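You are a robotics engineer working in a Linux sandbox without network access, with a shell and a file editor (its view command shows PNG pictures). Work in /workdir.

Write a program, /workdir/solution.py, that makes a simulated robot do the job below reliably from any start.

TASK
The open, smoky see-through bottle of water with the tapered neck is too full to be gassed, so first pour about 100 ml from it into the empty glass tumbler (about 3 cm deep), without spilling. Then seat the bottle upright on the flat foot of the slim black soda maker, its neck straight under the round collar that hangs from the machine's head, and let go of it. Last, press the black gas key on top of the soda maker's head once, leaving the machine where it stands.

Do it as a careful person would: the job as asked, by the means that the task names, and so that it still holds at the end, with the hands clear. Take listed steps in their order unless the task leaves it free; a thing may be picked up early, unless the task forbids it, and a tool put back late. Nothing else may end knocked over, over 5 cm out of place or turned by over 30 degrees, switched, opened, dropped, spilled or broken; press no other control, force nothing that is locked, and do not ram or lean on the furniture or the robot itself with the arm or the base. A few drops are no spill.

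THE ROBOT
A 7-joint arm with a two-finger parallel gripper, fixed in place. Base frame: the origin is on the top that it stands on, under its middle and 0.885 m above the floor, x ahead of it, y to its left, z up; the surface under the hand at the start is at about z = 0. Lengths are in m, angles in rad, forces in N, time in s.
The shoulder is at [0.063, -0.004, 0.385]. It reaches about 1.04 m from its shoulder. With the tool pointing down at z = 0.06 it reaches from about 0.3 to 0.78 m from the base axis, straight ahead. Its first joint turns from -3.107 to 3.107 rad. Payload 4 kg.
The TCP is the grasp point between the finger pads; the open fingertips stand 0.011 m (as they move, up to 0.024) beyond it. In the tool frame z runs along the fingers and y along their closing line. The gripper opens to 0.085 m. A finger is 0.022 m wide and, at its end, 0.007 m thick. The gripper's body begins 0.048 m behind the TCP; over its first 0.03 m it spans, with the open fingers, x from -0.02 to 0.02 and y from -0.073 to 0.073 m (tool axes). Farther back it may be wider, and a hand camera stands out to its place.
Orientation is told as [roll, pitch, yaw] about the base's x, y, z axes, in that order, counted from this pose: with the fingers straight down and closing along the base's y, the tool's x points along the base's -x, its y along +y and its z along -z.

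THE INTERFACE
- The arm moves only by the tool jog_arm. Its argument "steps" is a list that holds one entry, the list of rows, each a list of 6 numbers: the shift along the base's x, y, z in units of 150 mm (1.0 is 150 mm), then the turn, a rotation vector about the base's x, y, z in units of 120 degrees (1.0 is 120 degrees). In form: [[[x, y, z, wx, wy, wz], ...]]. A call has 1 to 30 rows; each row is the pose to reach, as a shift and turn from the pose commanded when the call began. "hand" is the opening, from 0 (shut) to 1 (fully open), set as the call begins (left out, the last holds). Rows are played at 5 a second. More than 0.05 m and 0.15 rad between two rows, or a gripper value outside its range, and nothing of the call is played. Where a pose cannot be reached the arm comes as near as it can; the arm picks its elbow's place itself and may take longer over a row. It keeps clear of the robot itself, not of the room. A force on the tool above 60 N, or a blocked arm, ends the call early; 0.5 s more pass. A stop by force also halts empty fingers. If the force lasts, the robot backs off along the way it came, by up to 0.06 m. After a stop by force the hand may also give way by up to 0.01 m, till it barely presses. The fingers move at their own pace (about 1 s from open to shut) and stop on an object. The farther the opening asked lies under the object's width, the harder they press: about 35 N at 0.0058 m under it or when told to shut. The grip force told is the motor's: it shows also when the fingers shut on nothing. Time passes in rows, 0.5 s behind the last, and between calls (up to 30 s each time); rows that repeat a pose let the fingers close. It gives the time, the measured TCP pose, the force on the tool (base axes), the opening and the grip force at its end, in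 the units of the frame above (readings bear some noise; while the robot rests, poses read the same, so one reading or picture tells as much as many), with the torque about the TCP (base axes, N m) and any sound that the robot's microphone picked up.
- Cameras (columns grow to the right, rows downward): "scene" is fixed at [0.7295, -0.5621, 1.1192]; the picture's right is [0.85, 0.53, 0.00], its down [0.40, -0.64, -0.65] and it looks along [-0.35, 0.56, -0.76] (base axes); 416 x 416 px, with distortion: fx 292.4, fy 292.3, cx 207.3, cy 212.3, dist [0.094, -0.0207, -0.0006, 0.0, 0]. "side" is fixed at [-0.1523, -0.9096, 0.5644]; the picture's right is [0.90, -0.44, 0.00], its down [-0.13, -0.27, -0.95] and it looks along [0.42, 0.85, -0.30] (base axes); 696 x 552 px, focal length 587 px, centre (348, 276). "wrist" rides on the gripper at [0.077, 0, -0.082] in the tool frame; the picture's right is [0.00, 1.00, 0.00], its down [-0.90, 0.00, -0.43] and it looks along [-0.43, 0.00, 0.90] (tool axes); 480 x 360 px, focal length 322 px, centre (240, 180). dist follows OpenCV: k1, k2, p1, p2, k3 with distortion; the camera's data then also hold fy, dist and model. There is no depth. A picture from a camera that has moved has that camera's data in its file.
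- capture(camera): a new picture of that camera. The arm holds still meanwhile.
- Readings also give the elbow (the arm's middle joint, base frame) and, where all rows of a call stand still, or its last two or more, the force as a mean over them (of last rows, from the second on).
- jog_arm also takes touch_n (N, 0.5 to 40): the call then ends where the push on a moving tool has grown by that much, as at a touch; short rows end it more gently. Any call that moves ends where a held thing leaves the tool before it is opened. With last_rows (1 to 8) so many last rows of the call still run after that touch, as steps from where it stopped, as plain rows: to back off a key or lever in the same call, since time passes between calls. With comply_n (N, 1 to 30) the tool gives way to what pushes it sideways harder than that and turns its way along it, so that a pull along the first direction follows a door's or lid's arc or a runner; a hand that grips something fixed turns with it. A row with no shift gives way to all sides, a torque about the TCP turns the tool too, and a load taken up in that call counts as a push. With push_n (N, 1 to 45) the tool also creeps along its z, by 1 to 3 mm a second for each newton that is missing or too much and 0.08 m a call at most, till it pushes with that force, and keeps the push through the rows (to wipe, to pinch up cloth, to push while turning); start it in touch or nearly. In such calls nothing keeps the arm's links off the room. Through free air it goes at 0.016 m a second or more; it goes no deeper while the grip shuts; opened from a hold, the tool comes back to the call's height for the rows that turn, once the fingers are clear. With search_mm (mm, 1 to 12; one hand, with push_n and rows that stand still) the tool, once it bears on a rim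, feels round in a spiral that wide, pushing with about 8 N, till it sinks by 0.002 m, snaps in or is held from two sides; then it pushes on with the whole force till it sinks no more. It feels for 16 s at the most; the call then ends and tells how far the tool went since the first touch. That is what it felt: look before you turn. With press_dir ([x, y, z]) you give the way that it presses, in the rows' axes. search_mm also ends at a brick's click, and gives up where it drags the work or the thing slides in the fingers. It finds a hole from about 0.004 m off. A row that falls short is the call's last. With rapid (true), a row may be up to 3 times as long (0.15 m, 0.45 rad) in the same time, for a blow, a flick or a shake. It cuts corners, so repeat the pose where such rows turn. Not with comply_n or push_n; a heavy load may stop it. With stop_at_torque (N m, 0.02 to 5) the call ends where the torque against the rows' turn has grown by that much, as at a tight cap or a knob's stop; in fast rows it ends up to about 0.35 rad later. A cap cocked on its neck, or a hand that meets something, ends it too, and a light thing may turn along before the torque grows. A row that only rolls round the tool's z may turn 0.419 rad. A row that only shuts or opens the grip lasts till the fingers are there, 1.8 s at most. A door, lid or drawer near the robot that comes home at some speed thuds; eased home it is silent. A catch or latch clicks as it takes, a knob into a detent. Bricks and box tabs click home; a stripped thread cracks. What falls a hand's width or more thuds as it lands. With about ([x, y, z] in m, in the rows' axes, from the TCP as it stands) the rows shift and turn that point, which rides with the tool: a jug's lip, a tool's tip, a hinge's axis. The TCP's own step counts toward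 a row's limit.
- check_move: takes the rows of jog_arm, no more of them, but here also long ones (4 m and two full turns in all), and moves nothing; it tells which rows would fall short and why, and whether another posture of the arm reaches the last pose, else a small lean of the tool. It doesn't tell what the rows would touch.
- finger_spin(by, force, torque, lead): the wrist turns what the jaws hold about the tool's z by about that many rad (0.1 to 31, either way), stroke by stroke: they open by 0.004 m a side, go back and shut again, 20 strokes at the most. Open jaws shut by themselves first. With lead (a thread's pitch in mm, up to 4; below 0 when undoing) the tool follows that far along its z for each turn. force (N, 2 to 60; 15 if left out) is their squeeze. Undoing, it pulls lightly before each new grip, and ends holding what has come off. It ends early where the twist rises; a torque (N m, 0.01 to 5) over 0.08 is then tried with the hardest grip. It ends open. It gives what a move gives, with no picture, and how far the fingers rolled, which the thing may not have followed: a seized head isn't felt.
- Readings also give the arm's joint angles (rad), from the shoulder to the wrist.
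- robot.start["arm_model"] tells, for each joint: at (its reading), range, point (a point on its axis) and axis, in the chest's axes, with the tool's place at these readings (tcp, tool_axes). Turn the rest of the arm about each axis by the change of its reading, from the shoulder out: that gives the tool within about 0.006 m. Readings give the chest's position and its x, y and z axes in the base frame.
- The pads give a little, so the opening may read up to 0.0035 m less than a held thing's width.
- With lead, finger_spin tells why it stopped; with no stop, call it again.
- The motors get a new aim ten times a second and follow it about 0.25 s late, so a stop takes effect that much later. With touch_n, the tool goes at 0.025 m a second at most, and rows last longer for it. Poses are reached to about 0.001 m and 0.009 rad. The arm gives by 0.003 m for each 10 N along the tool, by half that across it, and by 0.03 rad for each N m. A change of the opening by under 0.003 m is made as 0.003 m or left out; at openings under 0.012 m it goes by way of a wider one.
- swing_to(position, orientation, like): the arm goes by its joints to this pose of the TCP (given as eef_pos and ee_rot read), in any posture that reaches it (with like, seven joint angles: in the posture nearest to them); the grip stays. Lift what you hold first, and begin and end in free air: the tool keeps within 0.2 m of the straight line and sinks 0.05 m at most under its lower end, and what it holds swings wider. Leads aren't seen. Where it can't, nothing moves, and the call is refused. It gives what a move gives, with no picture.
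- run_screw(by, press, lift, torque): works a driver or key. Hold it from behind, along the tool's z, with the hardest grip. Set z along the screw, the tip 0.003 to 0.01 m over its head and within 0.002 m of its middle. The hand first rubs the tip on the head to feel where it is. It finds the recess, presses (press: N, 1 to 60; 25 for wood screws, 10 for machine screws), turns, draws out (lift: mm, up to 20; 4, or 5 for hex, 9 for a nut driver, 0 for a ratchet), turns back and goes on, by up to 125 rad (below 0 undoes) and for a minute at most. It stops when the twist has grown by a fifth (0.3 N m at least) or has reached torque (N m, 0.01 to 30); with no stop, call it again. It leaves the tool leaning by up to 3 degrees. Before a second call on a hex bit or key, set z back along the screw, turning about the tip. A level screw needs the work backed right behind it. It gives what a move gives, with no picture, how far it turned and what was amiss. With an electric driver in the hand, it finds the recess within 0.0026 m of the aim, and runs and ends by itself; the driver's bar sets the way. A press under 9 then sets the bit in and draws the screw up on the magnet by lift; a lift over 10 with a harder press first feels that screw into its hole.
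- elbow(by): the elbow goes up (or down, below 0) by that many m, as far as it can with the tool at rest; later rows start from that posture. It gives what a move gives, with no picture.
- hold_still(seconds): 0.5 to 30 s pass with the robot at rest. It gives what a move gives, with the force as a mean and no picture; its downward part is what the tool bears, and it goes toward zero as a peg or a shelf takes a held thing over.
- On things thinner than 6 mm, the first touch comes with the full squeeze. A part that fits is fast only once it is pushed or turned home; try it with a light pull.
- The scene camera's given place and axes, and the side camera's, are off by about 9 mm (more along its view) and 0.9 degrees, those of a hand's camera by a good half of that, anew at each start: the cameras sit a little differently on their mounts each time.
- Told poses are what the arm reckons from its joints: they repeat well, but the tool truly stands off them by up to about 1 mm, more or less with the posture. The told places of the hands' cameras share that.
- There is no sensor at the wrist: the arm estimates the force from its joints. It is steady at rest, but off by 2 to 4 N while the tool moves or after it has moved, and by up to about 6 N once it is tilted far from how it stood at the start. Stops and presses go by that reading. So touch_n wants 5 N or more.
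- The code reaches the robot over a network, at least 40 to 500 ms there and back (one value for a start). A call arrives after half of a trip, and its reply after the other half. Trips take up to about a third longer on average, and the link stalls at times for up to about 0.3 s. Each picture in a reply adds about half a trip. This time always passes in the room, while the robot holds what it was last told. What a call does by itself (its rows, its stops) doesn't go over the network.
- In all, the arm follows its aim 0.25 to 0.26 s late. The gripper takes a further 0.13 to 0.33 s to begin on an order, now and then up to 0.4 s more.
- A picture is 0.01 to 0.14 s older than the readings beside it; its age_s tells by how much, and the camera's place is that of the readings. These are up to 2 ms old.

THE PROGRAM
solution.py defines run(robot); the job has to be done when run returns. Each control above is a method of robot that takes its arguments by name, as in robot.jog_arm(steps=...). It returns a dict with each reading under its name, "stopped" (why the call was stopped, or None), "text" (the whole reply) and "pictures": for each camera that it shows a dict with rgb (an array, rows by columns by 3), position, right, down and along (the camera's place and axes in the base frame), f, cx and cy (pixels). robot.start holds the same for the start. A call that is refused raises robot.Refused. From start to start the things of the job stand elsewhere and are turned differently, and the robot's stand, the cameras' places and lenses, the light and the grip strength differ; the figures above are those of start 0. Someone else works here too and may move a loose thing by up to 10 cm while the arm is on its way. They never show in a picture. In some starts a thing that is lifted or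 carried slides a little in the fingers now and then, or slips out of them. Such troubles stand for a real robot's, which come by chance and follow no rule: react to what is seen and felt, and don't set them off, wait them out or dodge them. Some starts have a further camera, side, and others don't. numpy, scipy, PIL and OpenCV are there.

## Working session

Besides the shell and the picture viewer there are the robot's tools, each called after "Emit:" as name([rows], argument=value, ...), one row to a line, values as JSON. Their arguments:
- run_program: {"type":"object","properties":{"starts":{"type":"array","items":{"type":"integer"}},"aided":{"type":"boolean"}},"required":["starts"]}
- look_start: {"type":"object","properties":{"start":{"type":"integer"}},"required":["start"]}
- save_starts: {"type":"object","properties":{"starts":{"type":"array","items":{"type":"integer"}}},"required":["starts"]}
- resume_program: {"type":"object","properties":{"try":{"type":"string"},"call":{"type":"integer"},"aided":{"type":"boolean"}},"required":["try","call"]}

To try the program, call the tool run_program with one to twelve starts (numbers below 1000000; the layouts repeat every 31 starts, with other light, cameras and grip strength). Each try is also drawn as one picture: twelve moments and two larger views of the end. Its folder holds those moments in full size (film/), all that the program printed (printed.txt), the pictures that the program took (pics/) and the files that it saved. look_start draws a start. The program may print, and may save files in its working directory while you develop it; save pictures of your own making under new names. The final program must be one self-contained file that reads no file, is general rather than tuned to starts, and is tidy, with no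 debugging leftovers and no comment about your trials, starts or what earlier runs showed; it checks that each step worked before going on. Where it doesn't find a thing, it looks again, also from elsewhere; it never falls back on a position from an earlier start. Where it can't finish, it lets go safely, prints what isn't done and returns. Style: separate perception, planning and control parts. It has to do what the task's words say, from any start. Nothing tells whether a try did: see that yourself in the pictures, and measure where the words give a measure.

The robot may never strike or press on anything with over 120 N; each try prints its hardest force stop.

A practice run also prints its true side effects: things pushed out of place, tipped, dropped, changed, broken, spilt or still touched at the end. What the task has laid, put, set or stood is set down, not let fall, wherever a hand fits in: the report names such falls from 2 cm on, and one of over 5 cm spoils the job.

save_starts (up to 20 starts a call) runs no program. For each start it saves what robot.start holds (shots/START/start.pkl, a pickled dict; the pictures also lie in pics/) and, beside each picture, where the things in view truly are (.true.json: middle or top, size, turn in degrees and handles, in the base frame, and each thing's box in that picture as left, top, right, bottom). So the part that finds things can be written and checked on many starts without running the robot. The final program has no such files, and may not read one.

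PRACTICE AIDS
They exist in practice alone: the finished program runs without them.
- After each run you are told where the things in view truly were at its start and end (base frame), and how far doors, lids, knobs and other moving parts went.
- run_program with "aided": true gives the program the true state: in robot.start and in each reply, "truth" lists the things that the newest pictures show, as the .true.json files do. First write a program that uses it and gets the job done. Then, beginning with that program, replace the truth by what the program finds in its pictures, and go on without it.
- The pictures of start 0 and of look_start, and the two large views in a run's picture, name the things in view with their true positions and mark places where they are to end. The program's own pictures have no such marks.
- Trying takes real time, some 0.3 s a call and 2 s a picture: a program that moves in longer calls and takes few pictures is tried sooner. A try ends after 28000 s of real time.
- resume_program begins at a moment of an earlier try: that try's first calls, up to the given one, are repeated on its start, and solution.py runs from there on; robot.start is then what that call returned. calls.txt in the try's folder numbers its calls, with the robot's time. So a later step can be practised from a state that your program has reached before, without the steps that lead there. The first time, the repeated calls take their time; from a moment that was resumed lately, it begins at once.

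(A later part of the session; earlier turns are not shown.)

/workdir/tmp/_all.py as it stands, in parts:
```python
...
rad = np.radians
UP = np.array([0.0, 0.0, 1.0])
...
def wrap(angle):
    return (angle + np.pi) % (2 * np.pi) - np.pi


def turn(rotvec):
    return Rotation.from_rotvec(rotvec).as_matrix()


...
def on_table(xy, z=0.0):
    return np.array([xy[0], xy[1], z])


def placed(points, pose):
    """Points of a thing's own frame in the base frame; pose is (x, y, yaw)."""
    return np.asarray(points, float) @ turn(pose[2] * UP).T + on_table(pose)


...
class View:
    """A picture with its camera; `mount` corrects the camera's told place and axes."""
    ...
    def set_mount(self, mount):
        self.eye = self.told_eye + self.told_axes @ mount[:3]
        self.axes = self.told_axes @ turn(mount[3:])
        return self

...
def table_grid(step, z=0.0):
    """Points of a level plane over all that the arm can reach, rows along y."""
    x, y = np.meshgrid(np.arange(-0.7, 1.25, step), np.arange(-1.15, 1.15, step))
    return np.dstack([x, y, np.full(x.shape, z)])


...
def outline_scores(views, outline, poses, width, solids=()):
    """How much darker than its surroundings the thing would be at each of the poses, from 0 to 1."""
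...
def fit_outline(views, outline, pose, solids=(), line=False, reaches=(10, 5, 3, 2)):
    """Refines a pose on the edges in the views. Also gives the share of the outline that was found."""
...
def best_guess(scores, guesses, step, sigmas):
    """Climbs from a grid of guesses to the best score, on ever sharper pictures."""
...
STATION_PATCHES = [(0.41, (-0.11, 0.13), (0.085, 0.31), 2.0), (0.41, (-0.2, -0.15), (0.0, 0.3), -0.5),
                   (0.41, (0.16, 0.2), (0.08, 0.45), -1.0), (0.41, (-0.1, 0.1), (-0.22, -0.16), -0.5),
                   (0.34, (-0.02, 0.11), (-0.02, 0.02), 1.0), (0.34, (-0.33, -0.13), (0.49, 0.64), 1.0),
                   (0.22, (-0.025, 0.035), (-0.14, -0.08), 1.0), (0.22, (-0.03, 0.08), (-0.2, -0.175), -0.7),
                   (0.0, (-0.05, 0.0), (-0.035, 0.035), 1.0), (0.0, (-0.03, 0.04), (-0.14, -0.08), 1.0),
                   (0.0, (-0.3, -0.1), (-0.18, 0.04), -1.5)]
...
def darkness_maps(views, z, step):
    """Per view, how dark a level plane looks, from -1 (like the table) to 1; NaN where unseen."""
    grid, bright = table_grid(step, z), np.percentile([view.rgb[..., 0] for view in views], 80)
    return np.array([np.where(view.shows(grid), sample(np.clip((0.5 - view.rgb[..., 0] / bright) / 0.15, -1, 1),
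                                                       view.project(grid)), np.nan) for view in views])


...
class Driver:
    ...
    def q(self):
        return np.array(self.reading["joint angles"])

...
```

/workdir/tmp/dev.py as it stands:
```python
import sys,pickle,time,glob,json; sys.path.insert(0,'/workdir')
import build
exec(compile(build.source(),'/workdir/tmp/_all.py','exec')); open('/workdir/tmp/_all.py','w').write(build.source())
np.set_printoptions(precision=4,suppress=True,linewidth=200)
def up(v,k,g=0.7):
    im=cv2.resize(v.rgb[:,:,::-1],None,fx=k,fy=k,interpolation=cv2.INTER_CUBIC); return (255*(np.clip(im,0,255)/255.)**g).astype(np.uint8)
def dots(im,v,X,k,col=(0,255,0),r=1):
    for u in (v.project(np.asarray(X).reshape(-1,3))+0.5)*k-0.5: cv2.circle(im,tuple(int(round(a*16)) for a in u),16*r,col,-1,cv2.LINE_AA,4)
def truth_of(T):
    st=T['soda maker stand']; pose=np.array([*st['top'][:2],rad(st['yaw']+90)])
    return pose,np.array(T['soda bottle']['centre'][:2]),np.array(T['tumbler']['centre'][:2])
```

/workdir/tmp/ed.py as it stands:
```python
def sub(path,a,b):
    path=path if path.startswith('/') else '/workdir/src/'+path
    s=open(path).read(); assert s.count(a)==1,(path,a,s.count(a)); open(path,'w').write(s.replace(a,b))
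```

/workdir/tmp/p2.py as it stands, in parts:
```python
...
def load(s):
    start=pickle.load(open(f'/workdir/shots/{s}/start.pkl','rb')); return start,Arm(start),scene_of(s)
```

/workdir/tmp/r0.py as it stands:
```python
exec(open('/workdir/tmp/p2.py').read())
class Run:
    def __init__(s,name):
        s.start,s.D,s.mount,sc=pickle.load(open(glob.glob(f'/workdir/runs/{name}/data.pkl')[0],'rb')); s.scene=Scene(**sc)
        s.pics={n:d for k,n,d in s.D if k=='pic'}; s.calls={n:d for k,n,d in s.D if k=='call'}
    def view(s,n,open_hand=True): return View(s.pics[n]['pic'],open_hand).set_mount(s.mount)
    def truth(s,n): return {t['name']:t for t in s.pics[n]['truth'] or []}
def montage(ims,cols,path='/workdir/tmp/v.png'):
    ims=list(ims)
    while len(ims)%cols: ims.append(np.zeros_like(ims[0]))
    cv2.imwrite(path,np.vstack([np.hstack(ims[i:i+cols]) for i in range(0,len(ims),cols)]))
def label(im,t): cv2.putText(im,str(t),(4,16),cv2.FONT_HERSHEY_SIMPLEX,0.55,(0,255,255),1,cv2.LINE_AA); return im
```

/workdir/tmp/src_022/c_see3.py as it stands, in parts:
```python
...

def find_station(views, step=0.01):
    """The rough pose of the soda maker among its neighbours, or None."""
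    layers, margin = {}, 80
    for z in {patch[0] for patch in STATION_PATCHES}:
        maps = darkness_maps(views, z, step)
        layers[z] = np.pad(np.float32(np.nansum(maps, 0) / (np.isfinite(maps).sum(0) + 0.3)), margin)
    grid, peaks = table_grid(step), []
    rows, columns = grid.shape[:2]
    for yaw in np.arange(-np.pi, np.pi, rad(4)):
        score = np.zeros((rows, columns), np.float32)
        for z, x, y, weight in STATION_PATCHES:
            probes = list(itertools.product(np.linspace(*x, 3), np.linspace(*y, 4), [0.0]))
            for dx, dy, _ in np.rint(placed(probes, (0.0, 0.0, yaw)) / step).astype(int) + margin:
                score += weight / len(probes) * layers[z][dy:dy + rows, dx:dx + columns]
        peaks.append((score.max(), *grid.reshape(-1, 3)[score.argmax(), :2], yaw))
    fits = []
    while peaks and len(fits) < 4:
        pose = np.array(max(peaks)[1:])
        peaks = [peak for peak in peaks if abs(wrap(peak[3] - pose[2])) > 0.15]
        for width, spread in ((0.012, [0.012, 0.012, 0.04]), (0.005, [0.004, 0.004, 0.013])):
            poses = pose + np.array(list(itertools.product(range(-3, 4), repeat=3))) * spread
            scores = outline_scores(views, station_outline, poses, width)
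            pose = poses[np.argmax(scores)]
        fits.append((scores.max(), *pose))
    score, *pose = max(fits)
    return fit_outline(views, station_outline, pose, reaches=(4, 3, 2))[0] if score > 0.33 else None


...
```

```bash
cd /workdir && cat tmp/p2.py | head -40; cp -r src tmp/src_023; cat > tmp/s3.py <<'E'
exec(open('/workdir/tmp/r0.py').read())
import time
def peaks_of(views, step=0.01):
    layers, margin = {}, 80
    for z in {patch[0] for patch in STATION_PATCHES}:
        maps = darkness_maps(views, z, step)
        layers[z] = np.pad(np.float32(np.nansum(maps, 0) / (np.isfinite(maps).sum(0) + 0.3)), margin)
    grid, peaks = table_grid(step), []
    rows, columns = grid.shape[:2]
    for yaw in np.arange(-np.pi, np.pi, rad(4)):
        score = np.zeros((rows, columns), np.float32)
        for z, x, y, weight in STATION_PATCHES:
            probes = list(itertools.product(np.linspace(*x, 3), np.linspace(*y, 4), [0.0]))
            for dx, dy, _ in np.rint(placed(probes, (0.0, 0.0, yaw)) / step).astype(int) + margin:
                score += weight / len(probes) * layers[z][dy:dy + rows, dx:dx + columns]
        peaks.append((score.max(), *grid.reshape(-1, 3)[score.argmax(), :2], yaw))
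    out=[]
    while peaks and len(out)<4:
        p=max(peaks); out.append(p); peaks=[q for q in peaks if abs(wrap(q[3]-p[3]))>0.15]
    return out
for fn in sorted(glob.glob('/workdir/tmp/ss/*.pkl')):
    o=pickle.load(open(fn,'rb')); V=[View(p).set_mount(o['mount']) for p in o['pics']]; pose=o['pose']
    f=lambda p: np.r_[(on_table(p-pose)@turn(pose[2]*UP))[:2]*1000,np.degrees(wrap(p[2]-pose[2]))].round(0).astype(int)
    P=peaks_of(V)
    print(o['name'],len(V),*['%.1f%s'%(p[0],f(np.array(p[1:]))) for p in P[:3]],flush=True)
E
python tmp/s3.py
```

```text
exec(open('/workdir/tmp/dev.py').read())
def scene_of(s):
    T={}
    for f in glob.glob(f'/workdir/shots/{s}/pics/*.true.json')+glob.glob(f'/workdir/shots/{s}/*.true.json'):
        d=json.load(open(f))
        for t in (d if isinstance(d,list) else d.get('things',[])): T[t['name']]=t
    pose,bo,tu=truth_of(T)
    return Scene(pose,pose,placed([0.005,-0.111,0],pose)[:2],bo,tu)
def load(s):
    start=pickle.load(open(f'/workdir/shots/{s}/start.pkl','rb')); return start,Arm(start),scene_of(s)
011_start1 6 6.6[-3  1 -1] 6.4[-10  -6  11] 5.6[75 51 35]
011_start2 6 5.9[-5  2  2] 5.2[-15   2  14] 5.0[  5  12 -10]
011_start3 6 6.3[-11  -3   7] 5.9[-11  11  19] 5.9[ 3 -3 -5]
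011_start5 6 5.7[5 2 4] 4.8[ 5  2 16] 4.7[-85 442  96]
011_start8 6 5.7[-11   4   3] 5.5[-33  11  15] 5.4[-33  54  39]
011_start9 6 5.7[5 2 0] 5.5[ 5  2 12] 4.7[-85 442  96]
012_start10 6 5.9[-11  -3  -1] 5.6[-18   4  11] 5.4[-33 -10  23]
012_start11 6 6.3[-5  2  2] 5.3[ 15   2 -10] 5.3[-15   2  14]
012_start12 6 5.2[-5 -2 -1] 4.9[-12   5  19] 4.7[ 16   5 -13]
012_start4 6 6.6[-3  1 -1] 6.4[-10  -6  11] 5.7[47 79 23]
012_start6 6 5.5[-5  5 -1] 5.0[ 23  -9 -13] 5.0[-19  76  27]
012_start7 6 6.9[ 3 -3  3] 6.0[ 10 -10  -9] 6.0[-11  11  19]
013_start13 6 6.0[-5  2  2] 5.1[ 15   2 -10] 5.1[-15   2  14]
013_start14 6 5.6[-6 -3 -1] 5.0[  8  11 -13] 4.9[-20 -17  15]
013_start15 6 6.4[-3  1 -1] 6.2[-10  -6  11] 5.5[-3 16 27]
013_start17 6 5.7[-4  4 -1] 5.2[ 3 11 15] 5.2[-18   4  27]
013_start18 6 5.7[ 3 -3  3] 5.1[-25 -17  23] 5.0[ 10 -10  -9]
013_start19 6 6.0[ 5 12  2] 5.6[-35   2  18] 5.3[ 35   2 -18]
014_start31 6 6.7[-10  -6   7] 5.7[61 79 27] 5.6[11  1 -5]
014_start34 6 6.5[ 3 -3  3] 5.8[-11  11  19] 5.5[ 10 -10  -9]
014_start39 6 5.9[3 4 3] 5.8[-25   4  15] 5.4[-33  40  39]
014_start40 6 5.9[5 2 4] 5.4[ 5  2 16] 4.7[-15   2  28]
014_start42 6 5.9[-5 12  2] 5.1[ 25   2 -14] 5.0[-15   2  14]
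014_start44 6 6.1[-5  2  2] 5.1[ 15   2 -10] 4.9[-5  2 14]
015_start31 6 6.7[-10  -6   7] 5.8[ 11 -13  19] 5.6[-17   1  -5]
015_start32 6 6.3[4 8 3] 5.8[-17  16  15] 5.5[-3 44 27]
015_start33 6 5.9[-5  2  6] 5.1[ 5  2 -6] 5.0[-5  2 18]
015_start35 6 6.3[-10  -6   7] 5.8[-3 16 19] 5.4[82 58 39]
015_start36 6 5.7[-5  2  0] 5.4[15  2 12] 4.6[-15   2  28]
015_start37 6 5.4[ 2 -2 -1] 5.0[-26  12  15] 5.0[ 23  -9 -13]
016_start31 6 6.7[-10  -6   7] 5.9[  4 -20  19] 5.7[-17   1  -5]
016_start33 6 5.9[-5  2  6] 5.1[ 15   2 -10] 5.0[-5  2 18]
016_start35 6 6.3[-10  -6   7] 5.8[-3 16 19] 5.5[82 58 39]
016_start36 6 5.7[-5  2  0] 5.4[15  2 12] 4.5[-15   2  28]
016_start38 6 6.4[ 3 -3  3] 5.9[-11  11  19] 5.4[ 10 -10  -9]
016_start41 6 6.1[-11  -3  -1] 5.7[-18   4  11] 5.7[-25 -17  23]
016_start43 6 5.3[2 5 3] 5.0[-19  12  19] 4.9[-33  40  39]
016_start45 6 5.2[  1 -10  -1] 4.9[ 16   4 -17] 4.6[-27   4  15]
017_start46 6 6.4[-3  1 -1] 6.0[-10  -6  11] 5.5[47 79 23]
017_start47 6 6.0[-5  2  2] 5.1[ 15   2 -10] 5.1[-15   2  14]
017_start48 6 5.8[ 3 -3 -1] 5.2[-4  4 15] 5.1[ 17  -3 -13]
017_start49 6 6.3[-5  5 -1] 5.6[-5 -9 11] 5.5[-19   5  27]
017_start50 6 5.9[-5 12 -2] 5.5[-15  12  10] 5.4[-35   2  22]
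018_start47 6 6.0[-5  2  2] 5.1[-15   2  14] 5.0[  5  12 -10]
018_start50 6 6.0[-5 12 -2] 5.4[-15  12  10] 5.4[-35   2  22]
018_start62 6 6.5[-10  -6   3] 6.0[-17 -13  15] 5.6[-3 16 27]
018_start69 6 6.5[ 3 -3  3] 5.9[10  4 15] 5.6[10  4 -9]
019_start63 6 6.5[-3  1 -1] 6.4[-10  -6  11] 5.6[47 79 23]
019_start64 6 6.1[-5  2  2] 5.2[ 5  2 14] 5.0[ 15   2 -10]
019_start65 6 6.7[ 3 -3  3] 5.9[-4  4 19] 5.8[10  4 -9]
019_start67 6 5.6[-15   2   0] 5.4[ 5  2 12] 4.5[-95 442  96]
019_start70 6 5.7[3 4 3] 5.4[-25   4  15] 5.4[-33  54  39]
019_start71 6 5.5[ 5  2 12] 5.5[5 2 0] 4.5[-95 442  96]
019_start72 6 5.9[-11  -3  -1] 5.4[-25  11  11] 5.4[-33 -10  23]
019_start73 6 5.7[-5  2  6] 5.3[ 5 12 -6] 4.9[ 35  12 -18]
019_start75 6 5.7[-5  2  2] 5.0[ 15   2 -10] 5.0[-15   2  14]
019_start76 6 5.3[-6 -3 -5] 4.8[ 23  -3 -17] 4.6[-41   4  23]
022_start101 6 5.7[-33  11  15] 5.7[-4 -3 -1] 5.5[-33  54  39]
022_start103 6 5.7[-11  -3  -1] 5.3[-25 -17  23] 5.2[-11  -3  11]
022_start52 12 5.6[-5  2  0] 4.6[-15   2  16] 4.5[-55 -18  32]
022_start53 6 4.7[-15  -8  14] 4.7[ 5  2 -2] 4.5[ 35   2 -14]
022_start54 6 5.3[5 2 4] 4.8[-25  -8  16] 4.4[-115  432   88]
022_start55 12 5.7[-4  4  1] 5.1[ -4 -10  13] 4.3[ 10   4 -11]
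023_start132 6 5.7[3 4 3] 5.6[-33  11  15] 5.4[-40  47  39]
023_start134 6 5.9[-11  -3  -5] 5.6[-18   4   7] 5.5[-33 -10  23]
023_start83 12 5.7[ 5 12  0] 4.8[-15   2  16] 4.6[-55 -18  32]
023_start84 6 4.7[-5  2  2] 4.6[ 25   2 -14] 4.5[-15  -8  14]
023_start85 6 5.5[ 5 12  4] 4.8[-25   2  20] 4.6[-115  442   88]
023_start86 12 5.8[-5  5  1] 5.1[-19  -9  13] 4.4[  9  19 -11]
```

```bash
cd /workdir && python - <<'E'
exec(open('/workdir/tmp/ed.py').read())
sub('c_see3.py','''    fits = []
    while peaks and len(fits) < 4:
        pose = np.array(max(peaks)[1:])
        peaks = [peak for peak in peaks if abs(wrap(peak[3] - pose[2])) > 0.15]
        for width, spread in ((0.012, [0.012, 0.012, 0.04]), (0.005, [0.004, 0.004, 0.013])):
            poses = pose + np.array(list(itertools.product(range(-3, 4), repeat=3))) * spread
            scores = outline_scores(views, station_outline, poses, width)
            pose = poses[np.argmax(scores)]
        fits.append((scores.max(), *pose))
    score, *pose = max(fits)
    return fit_outline(views, station_outline, pose, reaches=(4, 3, 2))[0] if score > 0.33 else None
''','''    poses = []
    while peaks and len(poses) < 4:
        poses.append(np.array(max(peaks)[1:]))
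        peaks = [peak for peak in peaks if abs(wrap(peak[3] - poses[-1][2])) > 0.15]
    return poses


def find_station(views):
    """The pose of the soda maker among its neighbours, or None."""
    def scores(poses, width):
        return outline_scores(views, station_outline, poses, width)

    spread = np.array([0.008, 0.008, 0.03])
    shifts = np.array(list(itertools.product(range(-4, 5), repeat=3))) * spread
    fits = [best_guess(scores, pose + shifts, spread / 2, (0.007, 0.005, 0.004)) for pose in station_candidates(views)]
    pose, score = max(fits, key=lambda fit: fit[1])
    return fit_outline(views, station_outline, pose, reaches=(4, 3, 2))[0] if score > 0.33 else None
''')
sub('c_see3.py','''def find_station(views, step=0.01):
    """The rough pose of the soda maker among its neighbours, or None."""
''','''def station_candidates(views, step=0.01):
    """Rough poses of the drinks station, each turned another way."""
''')
E
cat tmp/dev.py | head -20; cat > tmp/s4.py <<'E'
exec(open('/workdir/tmp/r0.py').read())
import time
k=int(sys.argv[1])
for fn in sorted(glob.glob('/workdir/tmp/ss/*.pkl'),reverse=True)[k::2]:
    o=pickle.load(open(fn,'rb')); V=[View(p).set_mount(o['mount']) for p in o['pics']]; pose=o['pose']
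    f=lambda p: np.r_[(on_table(p-pose)@turn(pose[2]*UP))[:2]*1000,np.degrees(wrap(p[2]-pose[2]))].round(1)
    out=[]
    for W in ([V] if len(V)==6 else [V,V[:6]]):
        t=time.process_time(); p=find_station(W); t=time.process_time()-t
        out+=['None' if p is None else '%s sc %.2f sh %.2f'%(f(p),outline_scores(W,station_outline,p[None],0.004)[0],fit_outline(W,station_outline,p,reaches=(2,))[1]),'%.0fs'%t]
    print(o['name'],len(V),f(o['est']),*out,flush=True)
E
(OMP_NUM_THREADS=1 python tmp/s4.py 0 > tmp/s4a.txt & OMP_NUM_THREADS=1 python tmp/s4.py 1 > tmp/s4b.txt; wait); sort tmp/s4a.txt tmp/s4b.txt
```

```text
import sys,pickle,time,glob,json; sys.path.insert(0,'/workdir')
import build
exec(compile(build.source(),'/workdir/tmp/_all.py','exec')); open('/workdir/tmp/_all.py','w').write(build.source())
np.set_printoptions(precision=4,suppress=True,linewidth=200)
def up(v,k,g=0.7):
    im=cv2.resize(v.rgb[:,:,::-1],None,fx=k,fy=k,interpolation=cv2.INTER_CUBIC); return (255*(np.clip(im,0,255)/255.)**g).astype(np.uint8)
def dots(im,v,X,k,col=(0,255,0),r=1):
    for u in (v.project(np.asarray(X).reshape(-1,3))+0.5)*k-0.5: cv2.circle(im,tuple(int(round(a*16)) for a in u),16*r,col,-1,cv2.LINE_AA,4)
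def truth_of(T):
    st=T['soda maker stand']; pose=np.array([*st['top'][:2],rad(st['yaw']+90)])
    return pose,np.array(T['soda bottle']['centre'][:2]),np.array(T['tumbler']['centre'][:2])
011_start1 6 [ 0.3 -0.7  0.2] [-0.2 -0.5  0.2] sc 0.31 sh 0.47 4s
011_start2 6 [ 0.7 -0.7  0.1] [-0.3 -0.7  0.5] sc 0.68 sh 0.97 4s
011_start3 6 [0.9 0.6 0.1] [ 0.3  0.7 -0. ] sc 0.53 sh 0.84 4s
011_start5 6 [ 2.1 -0.1  0.2] [ 1.5 -0.1  0.1] sc 0.57 sh 0.95 4s
011_start8 6 [1.2 0.4 0.3] [0.5 0.4 0.3] sc 0.46 sh 0.81 4s
011_start9 6 [2.1 0.4 0.1] [1.6 0.4 0. ] sc 0.55 sh 0.94 4s
012_start10 6 [ 0.1 -1.3  0.2] [ 0.1 -1.4  0.2] sc 0.49 sh 0.74 4s
012_start11 6 [-0.3 -0.5  0.5] [-0.3 -0.5  0.5] sc 0.69 sh 0.96 4s
012_start12 6 [-0.1 -1.8  0.4] [-0.1 -1.8  0.4] sc 0.57 sh 0.79 4s
012_start4 6 [0.4 0.6 0.6] [0.4 0.5 0.6] sc 0.38 sh 0.59 4s
012_start6 6 [ 1.5 -0.2  0.2] [ 1.5 -0.2  0.2] sc 0.49 sh 0.82 4s
012_start7 6 [ 1.9 -0.5  0. ] [ 1.9 -0.5  0. ] sc 0.54 sh 0.85 4s
013_start13 6 [ 0.2 -1.1  0.6] [ 0.2 -1.1  0.6] sc 0.69 sh 0.95 4s
013_start14 6 [-0.4 -1.5  0.3] [-0.3 -1.4  0.3] sc 0.50 sh 0.83 4s
013_start15 6 [-0.  -1.4  0.3] [-0.  -1.4  0.3] sc 0.36 sh 0.54 4s
013_start17 6 [0.4 0.1 0.3] [0.4 0.1 0.3] sc 0.55 sh 0.80 4s
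013_start18 6 [ 2.1 -0.1  0. ] [ 2.  -0.1  0. ] sc 0.50 sh 0.79 4s
013_start19 6 [ 0.9 -0.5  0.4] [ 0.9 -0.6  0.4] sc 0.55 sh 0.77 4s
014_start31 6 [ 1.6 -2.4  0.5] [ 1.6 -2.4  0.5] sc 0.37 sh 0.55 4s
014_start34 6 [ 0.6  0.1 -0.2] [ 0.7  0.1 -0.2] sc 0.53 sh 0.81 4s
014_start39 6 [ 2.3 -1.1  0.1] [ 1.1 -0.4  0.1] sc 0.47 sh 0.82 4s
014_start40 6 [1.5 0.6 0.2] [1.5 0.6 0.2] sc 0.57 sh 0.94 4s
014_start42 6 [ 0.3 -0.3  0.5] [ 0.3 -0.3  0.5] sc 0.69 sh 0.95 4s
014_start44 6 [-0.1  0.2  0.5] [-0.1  0.2  0.5] sc 0.70 sh 0.98 4s
015_start31 6 [ 1.6 -2.3  0.5] [ 1.6 -2.4  0.5] sc 0.37 sh 0.54 4s
015_start32 6 [ 0.8 -1.   0.4] [ 0.8 -1.   0.4] sc 0.39 sh 0.62 4s
015_start33 6 [ 1.6 -0.9  0.6] [ 0.3 -0.1  0.6] sc 0.70 sh 0.97 4s
015_start35 6 [ 1.3 -0.8  0.2] [0.  0.4 0.3] sc 0.37 sh 0.57 4s
015_start36 6 [-0.5  0.5 -0. ] [-0.6  1.  -0.1] sc 0.57 sh 0.92 4s
015_start37 6 [ 0.8 -0.6  0.2] [ 0.8 -0.6  0.2] sc 0.48 sh 0.81 4s
016_start31 6 [ 1.4 -2.5  0.5] [ 1.4 -2.5  0.5] sc 0.37 sh 0.55 4s
016_start33 6 [ 1.5 -0.9  0.6] [ 1.5 -0.9  0.6] sc 0.70 sh 0.95 4s
016_start35 6 [ 0.9 -0.9  0.3] [ 1.  -0.9  0.3] sc 0.36 sh 0.54 4s
016_start36 6 [0.3 0.7 0. ] [0.3 0.7 0. ] sc 0.57 sh 0.93 4s
016_start38 6 [-0.7 -1.4  0.6] [-0.7 -1.3  0.6] sc 0.52 sh 0.82 4s
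016_start41 6 [ 1.1 -0.1  0.3] [ 1.2 -0.1  0.2] sc 0.47 sh 0.77 4s
016_start43 6 [ 1.4 -1.   0.6] [ 1.4 -1.   0.6] sc 0.51 sh 0.79 4s
016_start45 6 [ 2.7 -0.4  0.2] [ 2.6 -0.4  0.2] sc 0.47 sh 0.81 4s
017_start46 6 [-0.3 -0.8  0.3] [-0.3 -0.9  0.3] sc 0.32 sh 0.50 4s
017_start47 6 [ 0.3 -1.3  0.6] [ 0.3 -1.3  0.6] sc 0.69 sh 0.94 4s
017_start48 6 [ 1.  -2.7  0.2] [ 1.  -2.7  0.2] sc 0.52 sh 0.79 4s
017_start49 6 [-0.1  0.3  0.6] [-0.1  0.2  0.7] sc 0.55 sh 0.80 4s
017_start50 6 [-0.1 -1.4  0.4] [-0.9 -0.3  0.5] sc 0.51 sh 0.75 4s
018_start47 6 [ 0.5 -1.3  0.4] [ 0.  -0.4  0.6] sc 0.68 sh 0.96 4s
018_start50 6 [ 0.  -1.4  0.4] [ 0.  -1.5  0.4] sc 0.52 sh 0.74 4s
018_start62 6 [ 0.4 -1.3  0.4] [ 0.4 -1.3  0.4] sc 0.33 sh 0.58 4s
018_start69 6 [ 0.6 -1.  -0.1] [ 0.6 -1.  -0.2] sc 0.53 sh 0.82 4s
019_start63 6 [-0.6  0.1  0.3] [-0.6  0.1  0.3] sc 0.34 sh 0.54 4s
019_start64 6 [0.2 0.1 0.5] [0.2 0.1 0.5] sc 0.68 sh 0.96 4s
019_start65 6 [ 1.1 -0.9 -0.2] [ 1.1 -0.9 -0.2] sc 0.54 sh 0.86 4s
019_start67 6 [1.3 0.7 0.1] [1.3 0.7 0.1] sc 0.56 sh 0.96 4s
019_start70 6 [2.2 1.1 0.2] [2.2 1.1 0.2] sc 0.48 sh 0.80 4s
019_start71 6 [1.3 0.8 0. ] [1.3 0.8 0. ] sc 0.58 sh 0.95 4s
019_start72 6 [ 0.1 -0.8  0.3] [ 0.1 -0.8  0.4] sc 0.48 sh 0.73 4s
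019_start73 6 [0.6 2.1 0.7] [0.6 2.1 0.7] sc 0.70 sh 0.94 4s
019_start75 6 [0.8 0.3 0.7] [0.8 0.3 0.7] sc 0.69 sh 0.97 4s
019_start76 6 [ 1.  -1.1  0.1] [ 1.  -1.1  0.1] sc 0.48 sh 0.83 4s
022_start101 6 [ 1.3 -0.1  0.1] [ 1.4 -0.1  0.1] sc 0.46 sh 0.77 4s
022_start103 6 [ 2.2 -2.1  0.4] [ 2.2 -2.   0.4] sc 0.50 sh 0.75 4s
022_start52 12 [ 1.2 -1.3  0.5] [ 1.  -1.4  0.6] sc 0.45 sh 0.57 8s None 4s
022_start53 6 [-7.4  3.2  0.8] [-0.6  1.3  0.2] sc 0.50 sh 0.92 4s
022_start54 6 [-0.1 -2.   0.7] [-0.1 -2.   0.7] sc 0.41 sh 0.71 5s
022_start55 12 [2.5 0.4 0.1] [2.1 0.3 0.5] sc 0.52 sh 0.84 8s None 4s
023_start132 6 [1.4 0.8 0.4] [1.4 0.9 0.4] sc 0.47 sh 0.79 4s
023_start134 6 [2.4 0.8 0.1] [2.5 0.8 0.1] sc 0.48 sh 0.78 4s
023_start83 12 [0.  0.4 0.5] [-0.1  0.4  0.5] sc 0.44 sh 0.58 8s None 4s
023_start84 6 [0.8 0.  0.3] [0.8 0.  0.3] sc 0.53 sh 0.90 4s
023_start85 6 [-8.3  1.1  5.4] [0.8 1.8 0.8] sc 0.44 sh 0.72 4s
023_start86 12 [2.  1.4 0.6] [2.  1.4 0.6] sc 0.50 sh 0.84 8s None 4s
```

```bash
cd /workdir && cat > tmp/s5.py <<'E'
exec(open('/workdir/tmp/r0.py').read())
k=int(sys.argv[1])
names=['011_start1','017_start46','018_start62','019_start63','022_start52','022_start55','023_start83','023_start86','023_start85','022_start54','012_start4','015_start32']
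for nm in names[k::2]:
    o=pickle.load(open(f'/workdir/tmp/ss/{nm}.pkl','rb')); V=[View(p).set_mount(o['mount']) for p in o['pics']]; pose=o['pose']
    f=lambda p: np.r_[(on_table(p-pose)@turn(pose[2]*UP))[:2]*1000,np.degrees(wrap(p[2]-pose[2]))].round(0).astype(int)
    for views in ([V] if len(V)==6 else [V,V[:6]]):
        scores=lambda poses,width: outline_scores(views, station_outline, poses, width)
        spread = np.array([0.008, 0.008, 0.03])
        shifts = np.array(list(itertools.product(range(-4, 5), repeat=3))) * spread
        fits = [best_guess(scores, p + shifts, spread / 2, (0.007, 0.005, 0.004)) for p in station_candidates(views)]
        print(nm,len(views),*['%.2f%s'%(s,f(p)) for p,s in fits],flush=True)
E
(OMP_NUM_THREADS=1 python tmp/s5.py 0 > tmp/s4a.txt & OMP_NUM_THREADS=1 python tmp/s5.py 1 > tmp/s4b.txt; wait); sort tmp/s4a.txt tmp/s4b.txt; sed -n 1,400p src/d_plan.py | grep -n "station\|appliance" ; sed -n 1,75p src/g_job.py
```

```text
011_start1 6 0.36[ 0 -4  0] 0.35[ 2 -3  1] 0.11[95 11 33] 0.09[38 97 14]
012_start4 6 0.44[ 0 -2  0] 0.44[ 2 -2  1] 0.08[46 97 16] 0.12[113  33  48]
015_start32 6 0.44[ 1 -3  0] 0.30[-1 -7  5] 0.17[-14  10  21] 0.13[115  34  49]
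017_start46 6 0.35[ 0 -3  0] 0.33[-1 -4  1] 0.09[28 99 13] 0.11[97 12 35]
018_start62 6 0.37[ 0 -4  0] 0.26[-3 -2  5] 0.21[-32  -9  17] 0.12[115  35  49]
019_start63 6 0.40[-1 -3  0] 0.37[ 0 -3  1] 0.08[ 26 104  12] 0.12[107  19  31]
022_start52 12 0.46[ 1 -3  0] 0.34[-10  -2   6] 0.22[-63 -27  36] 0.12[74 63 54]
022_start52 6 0.18[-289  506   88] 0.19[-287  499   92] 0.11[-345  568   43] 0.12[-124  393  179]
022_start54 6 0.46[ 0 -6  0] 0.38[-7 -4  6] 0.13[-80 399  88] 0.27[-46 -12  24]
022_start55 12 0.62[ 0 -2  0] 0.51[ 0 -2  3] 0.54[ 3 -2 -2] 0.30[-25  -6  16]
022_start55 6 0.18[-214  592 -100] 0.20[-218  663  -64] 0.18[-218  568 -113] 0.23[-212  620  -86]
023_start83 12 0.47[ 1 -2  0] 0.34[-8  0  6] 0.21[-65 -20  35] 0.11[74 70 52]
023_start83 6 0.19[-290  507   89] 0.15[-273  492  103] 0.19[-290  507   89] 0.10[-328  529   65]
023_start85 6 0.46[ 0 -2  2] 0.35[-9  1  8] 0.13[-78 403  88] 0.26[-47 -10  27]
023_start86 12 0.57[ 0 -1  0] 0.48[0 0 3] 0.52[ 4 -1 -2] 0.29[-25  -3  16]
023_start86 6 0.24[-298  530   89] 0.23[-335  567  -33] 0.21[-215  601  -94] 0.22[-214  625  -84]
291:                     ground=[] if served else unfit_ground(scene.station))
# ---------------------------------------------------------------------------
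# Control: handling the bottle
# ---------------------------------------------------------------------------

OVER_BOTTLE = 0.25  # the TCP's height at which the hand clears the bottle's neck
MOST_SHIFT = 0.008  # of the bottle, for a plan to hold


class Setback(Trouble):
    """The bottle has to be set down and taken anew."""


class Handler:
    """Takes, carries and sets down the bottle."""

    def __init__(self, robot):
        self.rng = np.random.default_rng(0)
        self.driver = Driver(robot)
        self.arm = self.driver.arm
        self.looker = Looker(self.driver, self.rng)
        self.facing = False  # whether the open hand stands before the bottle and has seen it
        self.meant_grip = self.grip = None
        self.stops = []  # the places that the bottle was taken from
        self.left_from = None  # the posture in which the hand last backed off from the bottle

    @property
    def scene(self):
        return self.looker.scene

    @property
    def place(self):
        return self.grip.place(self.driver.tcp, self.driver.axes)

    @property
    def azimuth(self):
        return np.arctan2(self.driver.axes[1, 2], self.driver.axes[0, 2])

    @property
    def tilted(self):
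        return np.arccos(np.clip(self.grip.frame(self.driver.tcp, self.driver.axes)[1][2, 2], -1, 1))

    @property
    def holding(self):
        return self.grip is not None and self.driver.opening > 2 * BODY_RADIUS - 0.012

    def standing_place(self, azimuth):
        return np.r_[self.scene.bottle, self.scene.ground(self.scene.bottle), azimuth]

    def rise(self, height=OVER_BOTTLE):
        """Lifts the empty hand straight up toward that height, as far as the way is free."""
        driver, self.facing = self.driver, False
        top = way_up(Space(self.arm, self.scene.solids_but(), driver.opening), driver.q, height)
        if top is not None:
            lift = np.ptp(self.arm.forward(np.array([driver.q, top]))[0][:, 2])
            if driver.glide(driver.tcp + lift * UP, driver.axes):
                raise Trouble("the empty hand met something")

    def look_ahead(self):
        """Checks the bottle's and the tumbler's places from here, and tells whether they hold. If not, seeks them."""
        looker, view = self.looker, self.looker.view()
        seen = looker.locate_bottle(view)
        looker.check_tumbler(view, self.standing_place(0.0)[:3], np.eye(3))
        if seen and not looker.tumbler_doubted:
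            return True
        self.rise()
        if not seen:
            looker.find_bottle()
        if looker.tumbler_doubted:
            looker.find_tumbler()
        return False

    def come_before(self, posture):
        """Swings the open hand over that posture before the bottle, looks, comes down to it and looks again."""
        driver, bottle = self.driver, self.scene.bottle
        self.rise()
```

```bash
cd /workdir && python - <<'E'
exec(open('/workdir/tmp/ed.py').read())
sub('c_see3.py','if score > 0.33 else None','if score > 0.31 else None')
E
python build.py tmp/log.py && python -c "import ast;ast.parse(open('solution.py').read())" && cat tmp/B.py && cat tmp/w2.py
```

```text
"""brief summary of runs: events and perception errors against the truth"""
exec(open('/workdir/tmp/r0.py').read())
import re,os
for pat in sys.argv[1:]:
  for d in sorted(glob.glob('/workdir/runs/'+pat)):
    name=os.path.basename(d); R=Run(name); L=open(d+'/log.txt').read().split('\n')
    print('==',name,open(d+'/printed.txt').read().strip()[:300],'end %s'%L[-2][:7])
    n=None; errs=[]; lv=[]; grasps=0; minsc=[]; est=None; swings=0; hl=[]; HL=[]
    for line in L:
        m=re.search(r'#(\d+) picture',line)
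        if m: n=int(m.group(1))
        swings+=' swing ' in line
        m=re.search(r'< (search_near bottle_outline|find_standing).*= \(\[ *([-0-9.]+), ([-0-9.]+)\], ([-0-9.]+)\)',line)
        if m: est=np.array([float(m.group(2)),float(m.group(3))]); how=m.group(1)[0]+m.group(4)[:4]
        m=re.search(r'< find_standing.*= \[ *([-0-9.]+), ([-0-9.]+)\]',line)
        if m: est=np.array([float(m.group(1)),float(m.group(2))]); how='fs'
        if '< locate_bottle' in line:
            T=R.truth(n).get('soda bottle')
            if 'False' in line: print('  ',line[:7],'#%d bottle NOT located'%n,how,T and T['centre'])
            elif T:
                e=np.linalg.norm(est-T['centre'][:2])*1000; errs.append(e)
                if e>3.2: print('  ',line[:7],'#%d bottle err %.1f'%(n,e),how)
        m=re.search(r'< water_level .*= ([0-9.]+)',line)
        if m and 'sides' in line: hl.append(float(m.group(1)))
        elif m and (not lv or abs(lv[-1]-float(m.group(1)))>0.004): lv.append(float(m.group(1)))
        elif m: lv[-1]=float(m.group(1))
        if '< held_level' in line and 'None' in line: print(line)
        if '> pour_portions' in line and hl: HL.append(hl); hl=[]
        m=re.search(r'< find_held +([0-9.]+) (\S+) += \(\[(.*)\], ([-0-9.]+)\)',line)
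        if m:
            s=np.array(eval(m.group(3))); minsc.append(float(m.group(4))); p=R.pics[n]; g=Grip(**p['grip']); T=R.truth(n).get('soda bottle'); note=''
            if T:
                base,axes=g.frame(p['tcp'],p['axes']); ax=turn([-s[4],s[3],0]); c=s[:3]+g.height*(UP-ax[:,2])+0.111*ax[:,2]
                e=(c-(np.array(T['centre'])-base)@axes)*1000; dt=np.degrees(np.arccos(min(1,(axes@ax[:,2])[2])))-T['tilt']
                if np.abs(e).max()>3 or abs(dt)>3: note='ERR %s %.0fdeg'%(np.round(e,1),dt)
            if note or (np.abs(s[[0,2,3]])>[0.0025,0.0025,0.052]).any(): print('  ',line[:7],'#%d shift'%n,np.round(s[[0,2]]*1000,1),'%.1fdeg'%np.degrees(s[3]),m.group(4)[:4],note)
        grasps+='> grasp' in line
        if re.search(r'! (check_grip|grasp|look_at|_search|survey|move|tilt|line_up|find_maker)|rim_missing.*True|maker_in_place.*False|locate_tumbler.*False|Traceback',line) or ('STOP' in line and "'touch_n': 6.0" not in line) or ('HEARD' in line and 'touch_n\': 26' not in line): print('  ',re.sub(' +',' ',line)[:190])
        if '> survey' in line and float(line[:7])>1: print('  ',line[:7],'survey again')
    T={}
    for k in sorted(R.pics):
        t=R.truth(k).get('tumbler')
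        if t and 'tumbler' in T and t['centre']!=T['tumbler']['centre']: print('   #%d tumbler moved'%k,T['tumbler']['centre'],t['centre'])
        T.update(R.truth(k))
    fin=''
    if 'soda maker stand' in T: fin='seat off %.1f maker err %.1f'%(1000*np.linalg.norm(np.subtract(T['soda bottle']['centre'][:2],T['soda maker stand']['top'][:2])),1000*np.linalg.norm(R.scene.maker[:2]-T['soda maker stand']['top'][:2]))
    print('   levels',lv,'poured',[round(water_volume(lv[0])-water_volume(l)) for l in lv[1:]],'in hand',[[round((h[0]-x)*4072) for x in h[1:]] for h in HL+[hl]],'grasps',grasps,'swings',swings,'bottle err max %.1f'%max(errs or [0]),'held min %.2f'%min(minsc or [0]),fin)
exec(open('/workdir/tmp/r0.py').read())
ims=[]
for name in sys.argv[1:]:
    R=Run(name); L=open(f'/workdir/runs/{name}/log.txt').read()
    import re
    n0=int(re.findall(r'#(\d+) .*seconds',L)[-1])
    best=None
    for n in sorted(R.pics):
        if n<=n0: continue
        v=R.view(n); T=R.truth(n).get('tumbler')
        if not T: continue
        c=np.array(T['centre']); pts=c[:2][None]
        ring=circle_outline(pts,v.eye,0.04,0.02,np.arange(0,360,30))[0][0]
        sh=v.shows(ring).mean(); d=np.linalg.norm(v.eye-c)
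        B=R.truth(n).get('soda bottle'); hid=0
        if B: hid=1-v.shows(ring,bottle_solids(B['centre'][:2])).mean()
        s=sh-d-hid
        if best is None or s>best[0]: best=(s,n,c)
    _,n,c=best; v=R.view(n); uv=v.project(c); d=np.linalg.norm(v.eye-c); half=int(0.07*322/d); k=200/half
    im=np.clip(255*(np.asarray(R.pics[n]['pic']['rgb'])/255.)**0.6,0,255).astype(np.uint8)[...,::-1]
    M=np.array([[k,0,200-k*uv[0]],[0,k,200-k*uv[1]]]); im=cv2.warpAffine(im,M,(400,400),flags=cv2.INTER_CUBIC)
    for z,col in ((0.0,(255,255,255)),(0.02,(0,0,255)),(0.03,(0,255,0)),(0.04,(255,0,0))):
        p=v.project(circle_outline(c[None,:2],v.eye,0.037,z,np.arange(0,360,20))[0][0])
        for q in p: cv2.circle(im,tuple(np.int32(np.rint(M@np.r_[q,1]))),1,col,-1)
    ims.append(label(im,f'{name} {n}'))
montage(ims,3)
```

Emit:
run_program(starts=[85,116,115,117,93,94], aided=true)

```text
start 85: the program ran to its end; ended at 317 s after 151 calls; force stops 0; side effects: none; picture: runs/024_start85/film.png
truly, at the start (base frame, m): soda bottle middle [0.602, -0.158, 0.111], turned 33.0 degrees; tumbler middle [0.191, -0.171, 0.046], turned -128.0 degrees; soda maker stand top [0.775, -0.062, 0.016], turned -90.0 degrees; soda maker gas key middle [0.8, -0.062, 0.34], slid to -0.0 (shut 0.0, open 0.004)
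truly, at the end (base frame, m): soda bottle middle [0.776, -0.061, 0.127], turned -28.0 degrees; tumbler middle [0.191, -0.171, 0.046], turned -128.0 degrees; ice maker lid middle [0.785, 0.132, 0.407], turned to -0.0 degrees (shut 0.0, open 100.0); soda maker bottle collar middle [0.775, -0.062, 0.269], slid to 0.0 (shut 0.0, open 0.03); coffee canister lid middle [0.78, -0.172, 0.21], turned 90.0 degrees; soda maker middle [0.82, -0.065, 0.19], turned -90.0 degrees; ice maker ice key middle [0.735, 0.34, 0.416], slid to -0.0 (shut 0.0, open 0.004); coffee canister middle [0.78, -0.172, 0.1], turned 90.0 degrees
truly, parts that move: soda maker gas key slides from 0 (shut) to 4 (open) mm: -0 at the start, -0 to 4 on the way, -0 at the end; ice maker lid turns from 0 (shut) to 100 (open) degrees: -0 at the start, -0 to -0 on the way, -0 at the end; coffee machine lid turns from 0 (shut) to 100 (open) degrees: -0 at the start, -0 to -0 on the way, -0 at the end; ice maker ice key slides from 0 (shut) to 4 (open) mm: -0 at the start, -0 to -0 on the way, -0 at the end; soda maker bottle collar slides from 0 (shut) to 30 (open) mm: 0 at the start, 0 to 0 on the way, 0 at the end

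start 116: the program ran to its end; ended at 357 s after 152 calls; force stops 0; side effects: none; picture: runs/024_start116/film.png
truly, at the start (base frame, m): soda bottle middle [0.602, -0.158, 0.111], turned 33.0 degrees; tumbler middle [0.191, -0.171, 0.046], turned -128.0 degrees; soda maker stand top [0.775, -0.062, 0.016], turned -90.0 degrees; soda maker gas key middle [0.8, -0.062, 0.34], slid to -0.0 (shut 0.0, open 0.004); ice maker ice key middle [0.735, 0.34, 0.416], slid to -0.0 (shut 0.0, open 0.004); coffee machine lid middle [0.542, 0.505, 0.346], turned to -0.0 degrees (shut 0.0, open 100.0); ice maker lid middle [0.785, 0.132, 0.407], turned to -0.0 degrees (shut 0.0, open 100.0); ice maker plug middle [0.447, 0.31, 0.09], turned 90.0 degrees
truly, at the end (base frame, m): soda bottle middle [0.776, -0.062, 0.127], turned 0.0 degrees; tumbler middle [0.191, -0.171, 0.046], turned -128.0 degrees; ice maker lid middle [0.785, 0.132, 0.407], turned to -0.0 degrees (shut 0.0, open 100.0); coffee canister lid middle [0.78, -0.172, 0.21], turned 90.0 degrees; soda maker middle [0.82, -0.065, 0.19], turned -90.0 degrees; ice maker ice key middle [0.735, 0.34, 0.416], slid to -0.0 (shut 0.0, open 0.004)
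truly, parts that move: soda maker gas key slides from 0 (shut) to 4 (open) mm: -0 at the start, -0 to 4 on the way, -0 at the end; ice maker ice key slides from 0 (shut) to 4 (open) mm: -0 at the start, -0 to -0 on the way, -0 at the end; coffee machine lid turns from 0 (shut) to 100 (open) degrees: -0 at the start, -0 to -0 on the way, -0 at the end; ice maker lid turns from 0 (shut) to 100 (open) degrees: -0 at the start, -0 to -0 on the way, -0 at the end; soda maker bottle collar slides from 0 (shut) to 30 (open) mm: 0 at the start, 0 to 0 on the way, 0 at the end

start 115: the program ran to its end; ended at 375 s after 169 calls; force stops 0; side effects: none; picture: runs/024_start115/film.png
truly, at the start (base frame, m): soda bottle middle [0.275, 0.532, 0.111], turned 120.0 degrees; tumbler middle [0.282, -0.011, 0.046], turned 58.0 degrees; soda maker stand top [0.162, 0.675, 0.016], turned 0.0 degrees; soda maker gas key middle [0.162, 0.7, 0.34], slid to -0.0 (shut 0.0, open 0.004); ice maker lid middle [-0.031, 0.685, 0.407], turned to -0.0 degrees (shut 0.0, open 100.0); ice maker ice key middle [-0.24, 0.635, 0.416], slid to -0.0 (shut 0.0, open 0.004); soda maker bottle collar middle [0.162, 0.675, 0.269], slid to 0.0 (shut 0.0, open 0.03); coffee machine lid middle [-0.404, 0.442, 0.346], turned to -0.0 degrees (shut 0.0, open 100.0)
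truly, at the end (base frame, m): soda bottle middle [0.161, 0.677, 0.127], turned 168.0 degrees; ice maker lid middle [-0.031, 0.685, 0.407], turned to -0.0 degrees (shut 0.0, open 100.0); coffee canister lid middle [0.272, 0.68, 0.21], turned 180.0 degrees; soda maker middle [0.166, 0.72, 0.19], turned 0.0 degrees; ice maker ice key middle [-0.24, 0.635, 0.416], slid to -0.0 (shut 0.0, open 0.004)
truly, parts that move: soda maker gas key slides from 0 (shut) to 4 (open) mm: -0 at the start, -0 to 4 on the way, -0 at the end; ice maker lid turns from 0 (shut) to 100 (open) degrees: -0 at the start, -0 to -0 on the way, -0 at the end; ice maker ice key slides from 0 (shut) to 4 (open) mm: -0 at the start, -0 to -0 on the way, -0 at the end; soda maker bottle collar slides from 0 (shut) to 30 (open) mm: 0 at the start, 0 to 0 on the way, 0 at the end; coffee machine lid turns from 0 (shut) to 100 (open) degrees: -0 at the start, -0 to -0 on the way, -0 at the end

start 117: the program ran to its end; ended at 468 s after 181 calls; force stops 0; side effects: none; picture: runs/024_start117/film.png
truly, at the start (base frame, m): soda bottle middle [0.279, -0.389, 0.111], turned -84.0 degrees; tumbler middle [0.054, -0.222, 0.046], turned 32.0 degrees; soda maker stand top [0.61, -0.557, 0.016], turned -135.0 degrees; soda maker gas key middle [0.628, -0.574, 0.34], slid to -0.0 (shut 0.0, open 0.004)
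truly, at the end (base frame, m): soda bottle middle [0.611, -0.556, 0.127], turned -28.0 degrees; tumbler middle [0.054, -0.222, 0.046], turned 32.0 degrees; soda maker stand top [0.61, -0.557, 0.016], turned -135.0 degrees; soda maker gas key middle [0.628, -0.574, 0.34], slid to -0.0 (shut 0.0, open 0.004); ice maker lid middle [0.754, -0.427, 0.407], turned to -0.0 degrees (shut 0.0, open 100.0); soda maker bottle collar middle [0.61, -0.557, 0.269], slid to 0.0 (shut 0.0, open 0.03); coffee canister lid middle [0.536, -0.638, 0.21], turned 45.0 degrees; soda maker middle [0.639, -0.591, 0.19], turned -135.0 degrees; coffee canister middle [0.536, -0.638, 0.1], turned 45.0 degrees; ice maker middle [0.81, -0.371, 0.205], turned -45.0 degrees
truly, parts that move: soda maker gas key slides from 0 (shut) to 4 (open) mm: -0 at the start, -0 to 4 on the way, -0 at the end; coffee machine lid turns from 0 (shut) to 100 (open) degrees: -0 at the start, -0 to -0 on the way, -0 at the end; ice maker lid turns from 0 (shut) to 100 (open) degrees: -0 at the start, -0 to -0 on the way, -0 at the end; soda maker bottle collar slides from 0 (shut) to 30 (open) mm: 0 at the start, 0 to 0 on the way, 0 at the end; ice maker ice key slides from 0 (shut) to 4 (open) mm: -0 at the start, -0 to -0 on the way, -0 at the end

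start 93: the program ran to its end; ended at 389 s after 195 calls; force stops 0; side effects: none; picture: runs/024_start93/film.png
truly, at the start (base frame, m): soda bottle middle [0.334, -0.013, 0.111], turned -90.0 degrees; tumbler middle [0.215, -0.318, 0.046], turned 178.0 degrees; soda maker stand top [0.733, 0.151, 0.016], turned -45.0 degrees; soda maker gas key middle [0.751, 0.168, 0.34], slid to -0.0 (shut 0.0, open 0.004); ice maker ice key middle [0.421, 0.407, 0.416], slid to -0.0 (shut 0.0, open 0.004); ice maker lid middle [0.603, 0.295, 0.407], turned to -0.0 degrees (shut 0.0, open 100.0); coffee machine lid middle [0.168, 0.387, 0.346], turned to -0.0 degrees (shut 0.0, open 100.0)
truly, at the end (base frame, m): soda bottle middle [0.735, 0.151, 0.127], turned -145.0 degrees; tumbler middle [0.215, -0.318, 0.046], turned 178.0 degrees; soda maker gas key middle [0.751, 0.168, 0.34], slid to -0.0 (shut 0.0, open 0.004); ice maker lid middle [0.603, 0.295, 0.407], turned to -0.0 degrees (shut 0.0, open 100.0); soda maker bottle collar middle [0.733, 0.151, 0.269], slid to 0.0 (shut 0.0, open 0.03); coffee canister lid middle [0.815, 0.076, 0.21], turned 135.0 degrees; soda maker middle [0.768, 0.18, 0.19], turned -45.0 degrees; ice maker ice key middle [0.421, 0.407, 0.416], slid to -0.0 (shut 0.0, open 0.004)
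truly, parts that move: soda maker gas key slides from 0 (shut) to 4 (open) mm: -0 at the start, -0 to 4 on the way, -0 at the end; ice maker ice key slides from 0 (shut) to 4 (open) mm: -0 at the start, -0 to -0 on the way, -0 at the end; ice maker lid turns from 0 (shut) to 100 (open) degrees: -0 at the start, -0 to -0 on the way, -0 at the end; coffee machine lid turns from 0 (shut) to 100 (open) degrees: -0 at the start, -0 to -0 on the way, -0 at the end; soda maker bottle collar slides from 0 (shut) to 30 (open) mm: 0 at the start, 0 to 0 on the way, 0 at the end

start 94: the program ran to its end; ended at 395 s after 167 calls; force stops 0; side effects: none; picture: runs/024_start94/film.png
truly, at the start (base frame, m): soda bottle middle [0.494, 0.035, 0.111], turned 130.0 degrees; tumbler middle [0.215, -0.351, 0.046], turned 51.0 degrees; soda maker stand top [0.733, 0.151, 0.016], turned -45.0 degrees; soda maker gas key middle [0.751, 0.168, 0.34], slid to -0.0 (shut 0.0, open 0.004)
truly, at the end (base frame, m): soda bottle middle [0.732, 0.152, 0.127], turned 119.0 degrees; tumbler middle [0.215, -0.351, 0.046], turned 51.0 degrees; soda maker gas key middle [0.751, 0.168, 0.34], slid to -0.0 (shut 0.0, open 0.004); ice maker lid middle [0.603, 0.295, 0.407], turned to -0.0 degrees (shut 0.0, open 100.0); soda maker bottle collar middle [0.733, 0.151, 0.269], slid to 0.0 (shut 0.0, open 0.03); coffee canister lid middle [0.815, 0.076, 0.21], turned 135.0 degrees; soda maker middle [0.768, 0.18, 0.19], turned -45.0 degrees; ice maker ice key middle [0.421, 0.407, 0.416], slid to -0.0 (shut 0.0, open 0.004)
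truly, parts that move: soda maker gas key slides from 0 (shut) to 4 (open) mm: -0 at the start, -0 to 4 on the way, -0 at the end; ice maker lid turns from 0 (shut) to 100 (open) degrees: -0 at the start, -0 to -0 on the way, -0 at the end; ice maker ice key slides from 0 (shut) to 4 (open) mm: -0 at the start, -0 to -0 on the way, -0 at the end; coffee machine lid turns from 0 (shut) to 100 (open) degrees: -0 at the start, -0 to -0 on the way, -0 at the end; soda maker bottle collar slides from 0 (shut) to 30 (open) mm: 0 at the start, 0 to 0 on the way, 0 at the end
```

```bash
cd /workdir && python tmp/B.py '024*' && python tmp/w2.py 024_start85 024_start116 024_start115 024_start117 024_start93 024_start94
```

```text
== 024_start115  end  375.2 
    159.3  #72 shift [ 3.8 -2.2] -4.2deg 0.85 ERR [ 0.   1.2 -2. ] 4deg
    162.2  #74 shift [-3.  -0.3] 3.7deg 0.82 
   levels [0.1185, 0.0944] poured [98] in hand [[85, 102]] grasps 3 swings 35 bottle err max 2.1 held min 0.60 seat off 2.2 maker err 1.6
== 024_start116  end  357.0 
 214.8        < held_level  Grip(0.0830 13.0 0.0030)  = None cpu 1.4
   levels [0.1175, 0.0925] poured [102] in hand [[48]] grasps 3 swings 31 bottle err max 2.1 held min 0.52 seat off 1.0 maker err 0.8
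== 024_start117  end  467.3 
     31.4  survey again
   levels [0.1174, 0.0958] poured [88] in hand [[85, 93]] grasps 4 swings 46 bottle err max 1.6 held min 0.57 seat off 2.2 maker err 1.6
== 024_start85  end  316.6 
   levels [0.1184, 0.0934] poured [102] in hand [[77, 106]] grasps 3 swings 26 bottle err max 1.9 held min 0.58 seat off 1.4 maker err 1.0
== 024_start93  end  389.2 
    172.8  #89 shift [ 3.  -0.5] -2.2deg 0.80 
   levels [0.1184, 0.0947] poured [96] in hand [[76, 97]] grasps 3 swings 28 bottle err max 1.8 held min 0.54 seat off 2.0 maker err 1.5
== 024_start94  end  394.9 
    372.2  #159 bottle err 3.3 fs
   levels [0.1172, 0.0938] poured [95] in hand [[88, 97]] grasps 3 swings 18 bottle err max 3.3 held min 0.55 seat off 1.4 maker err 1.5
```

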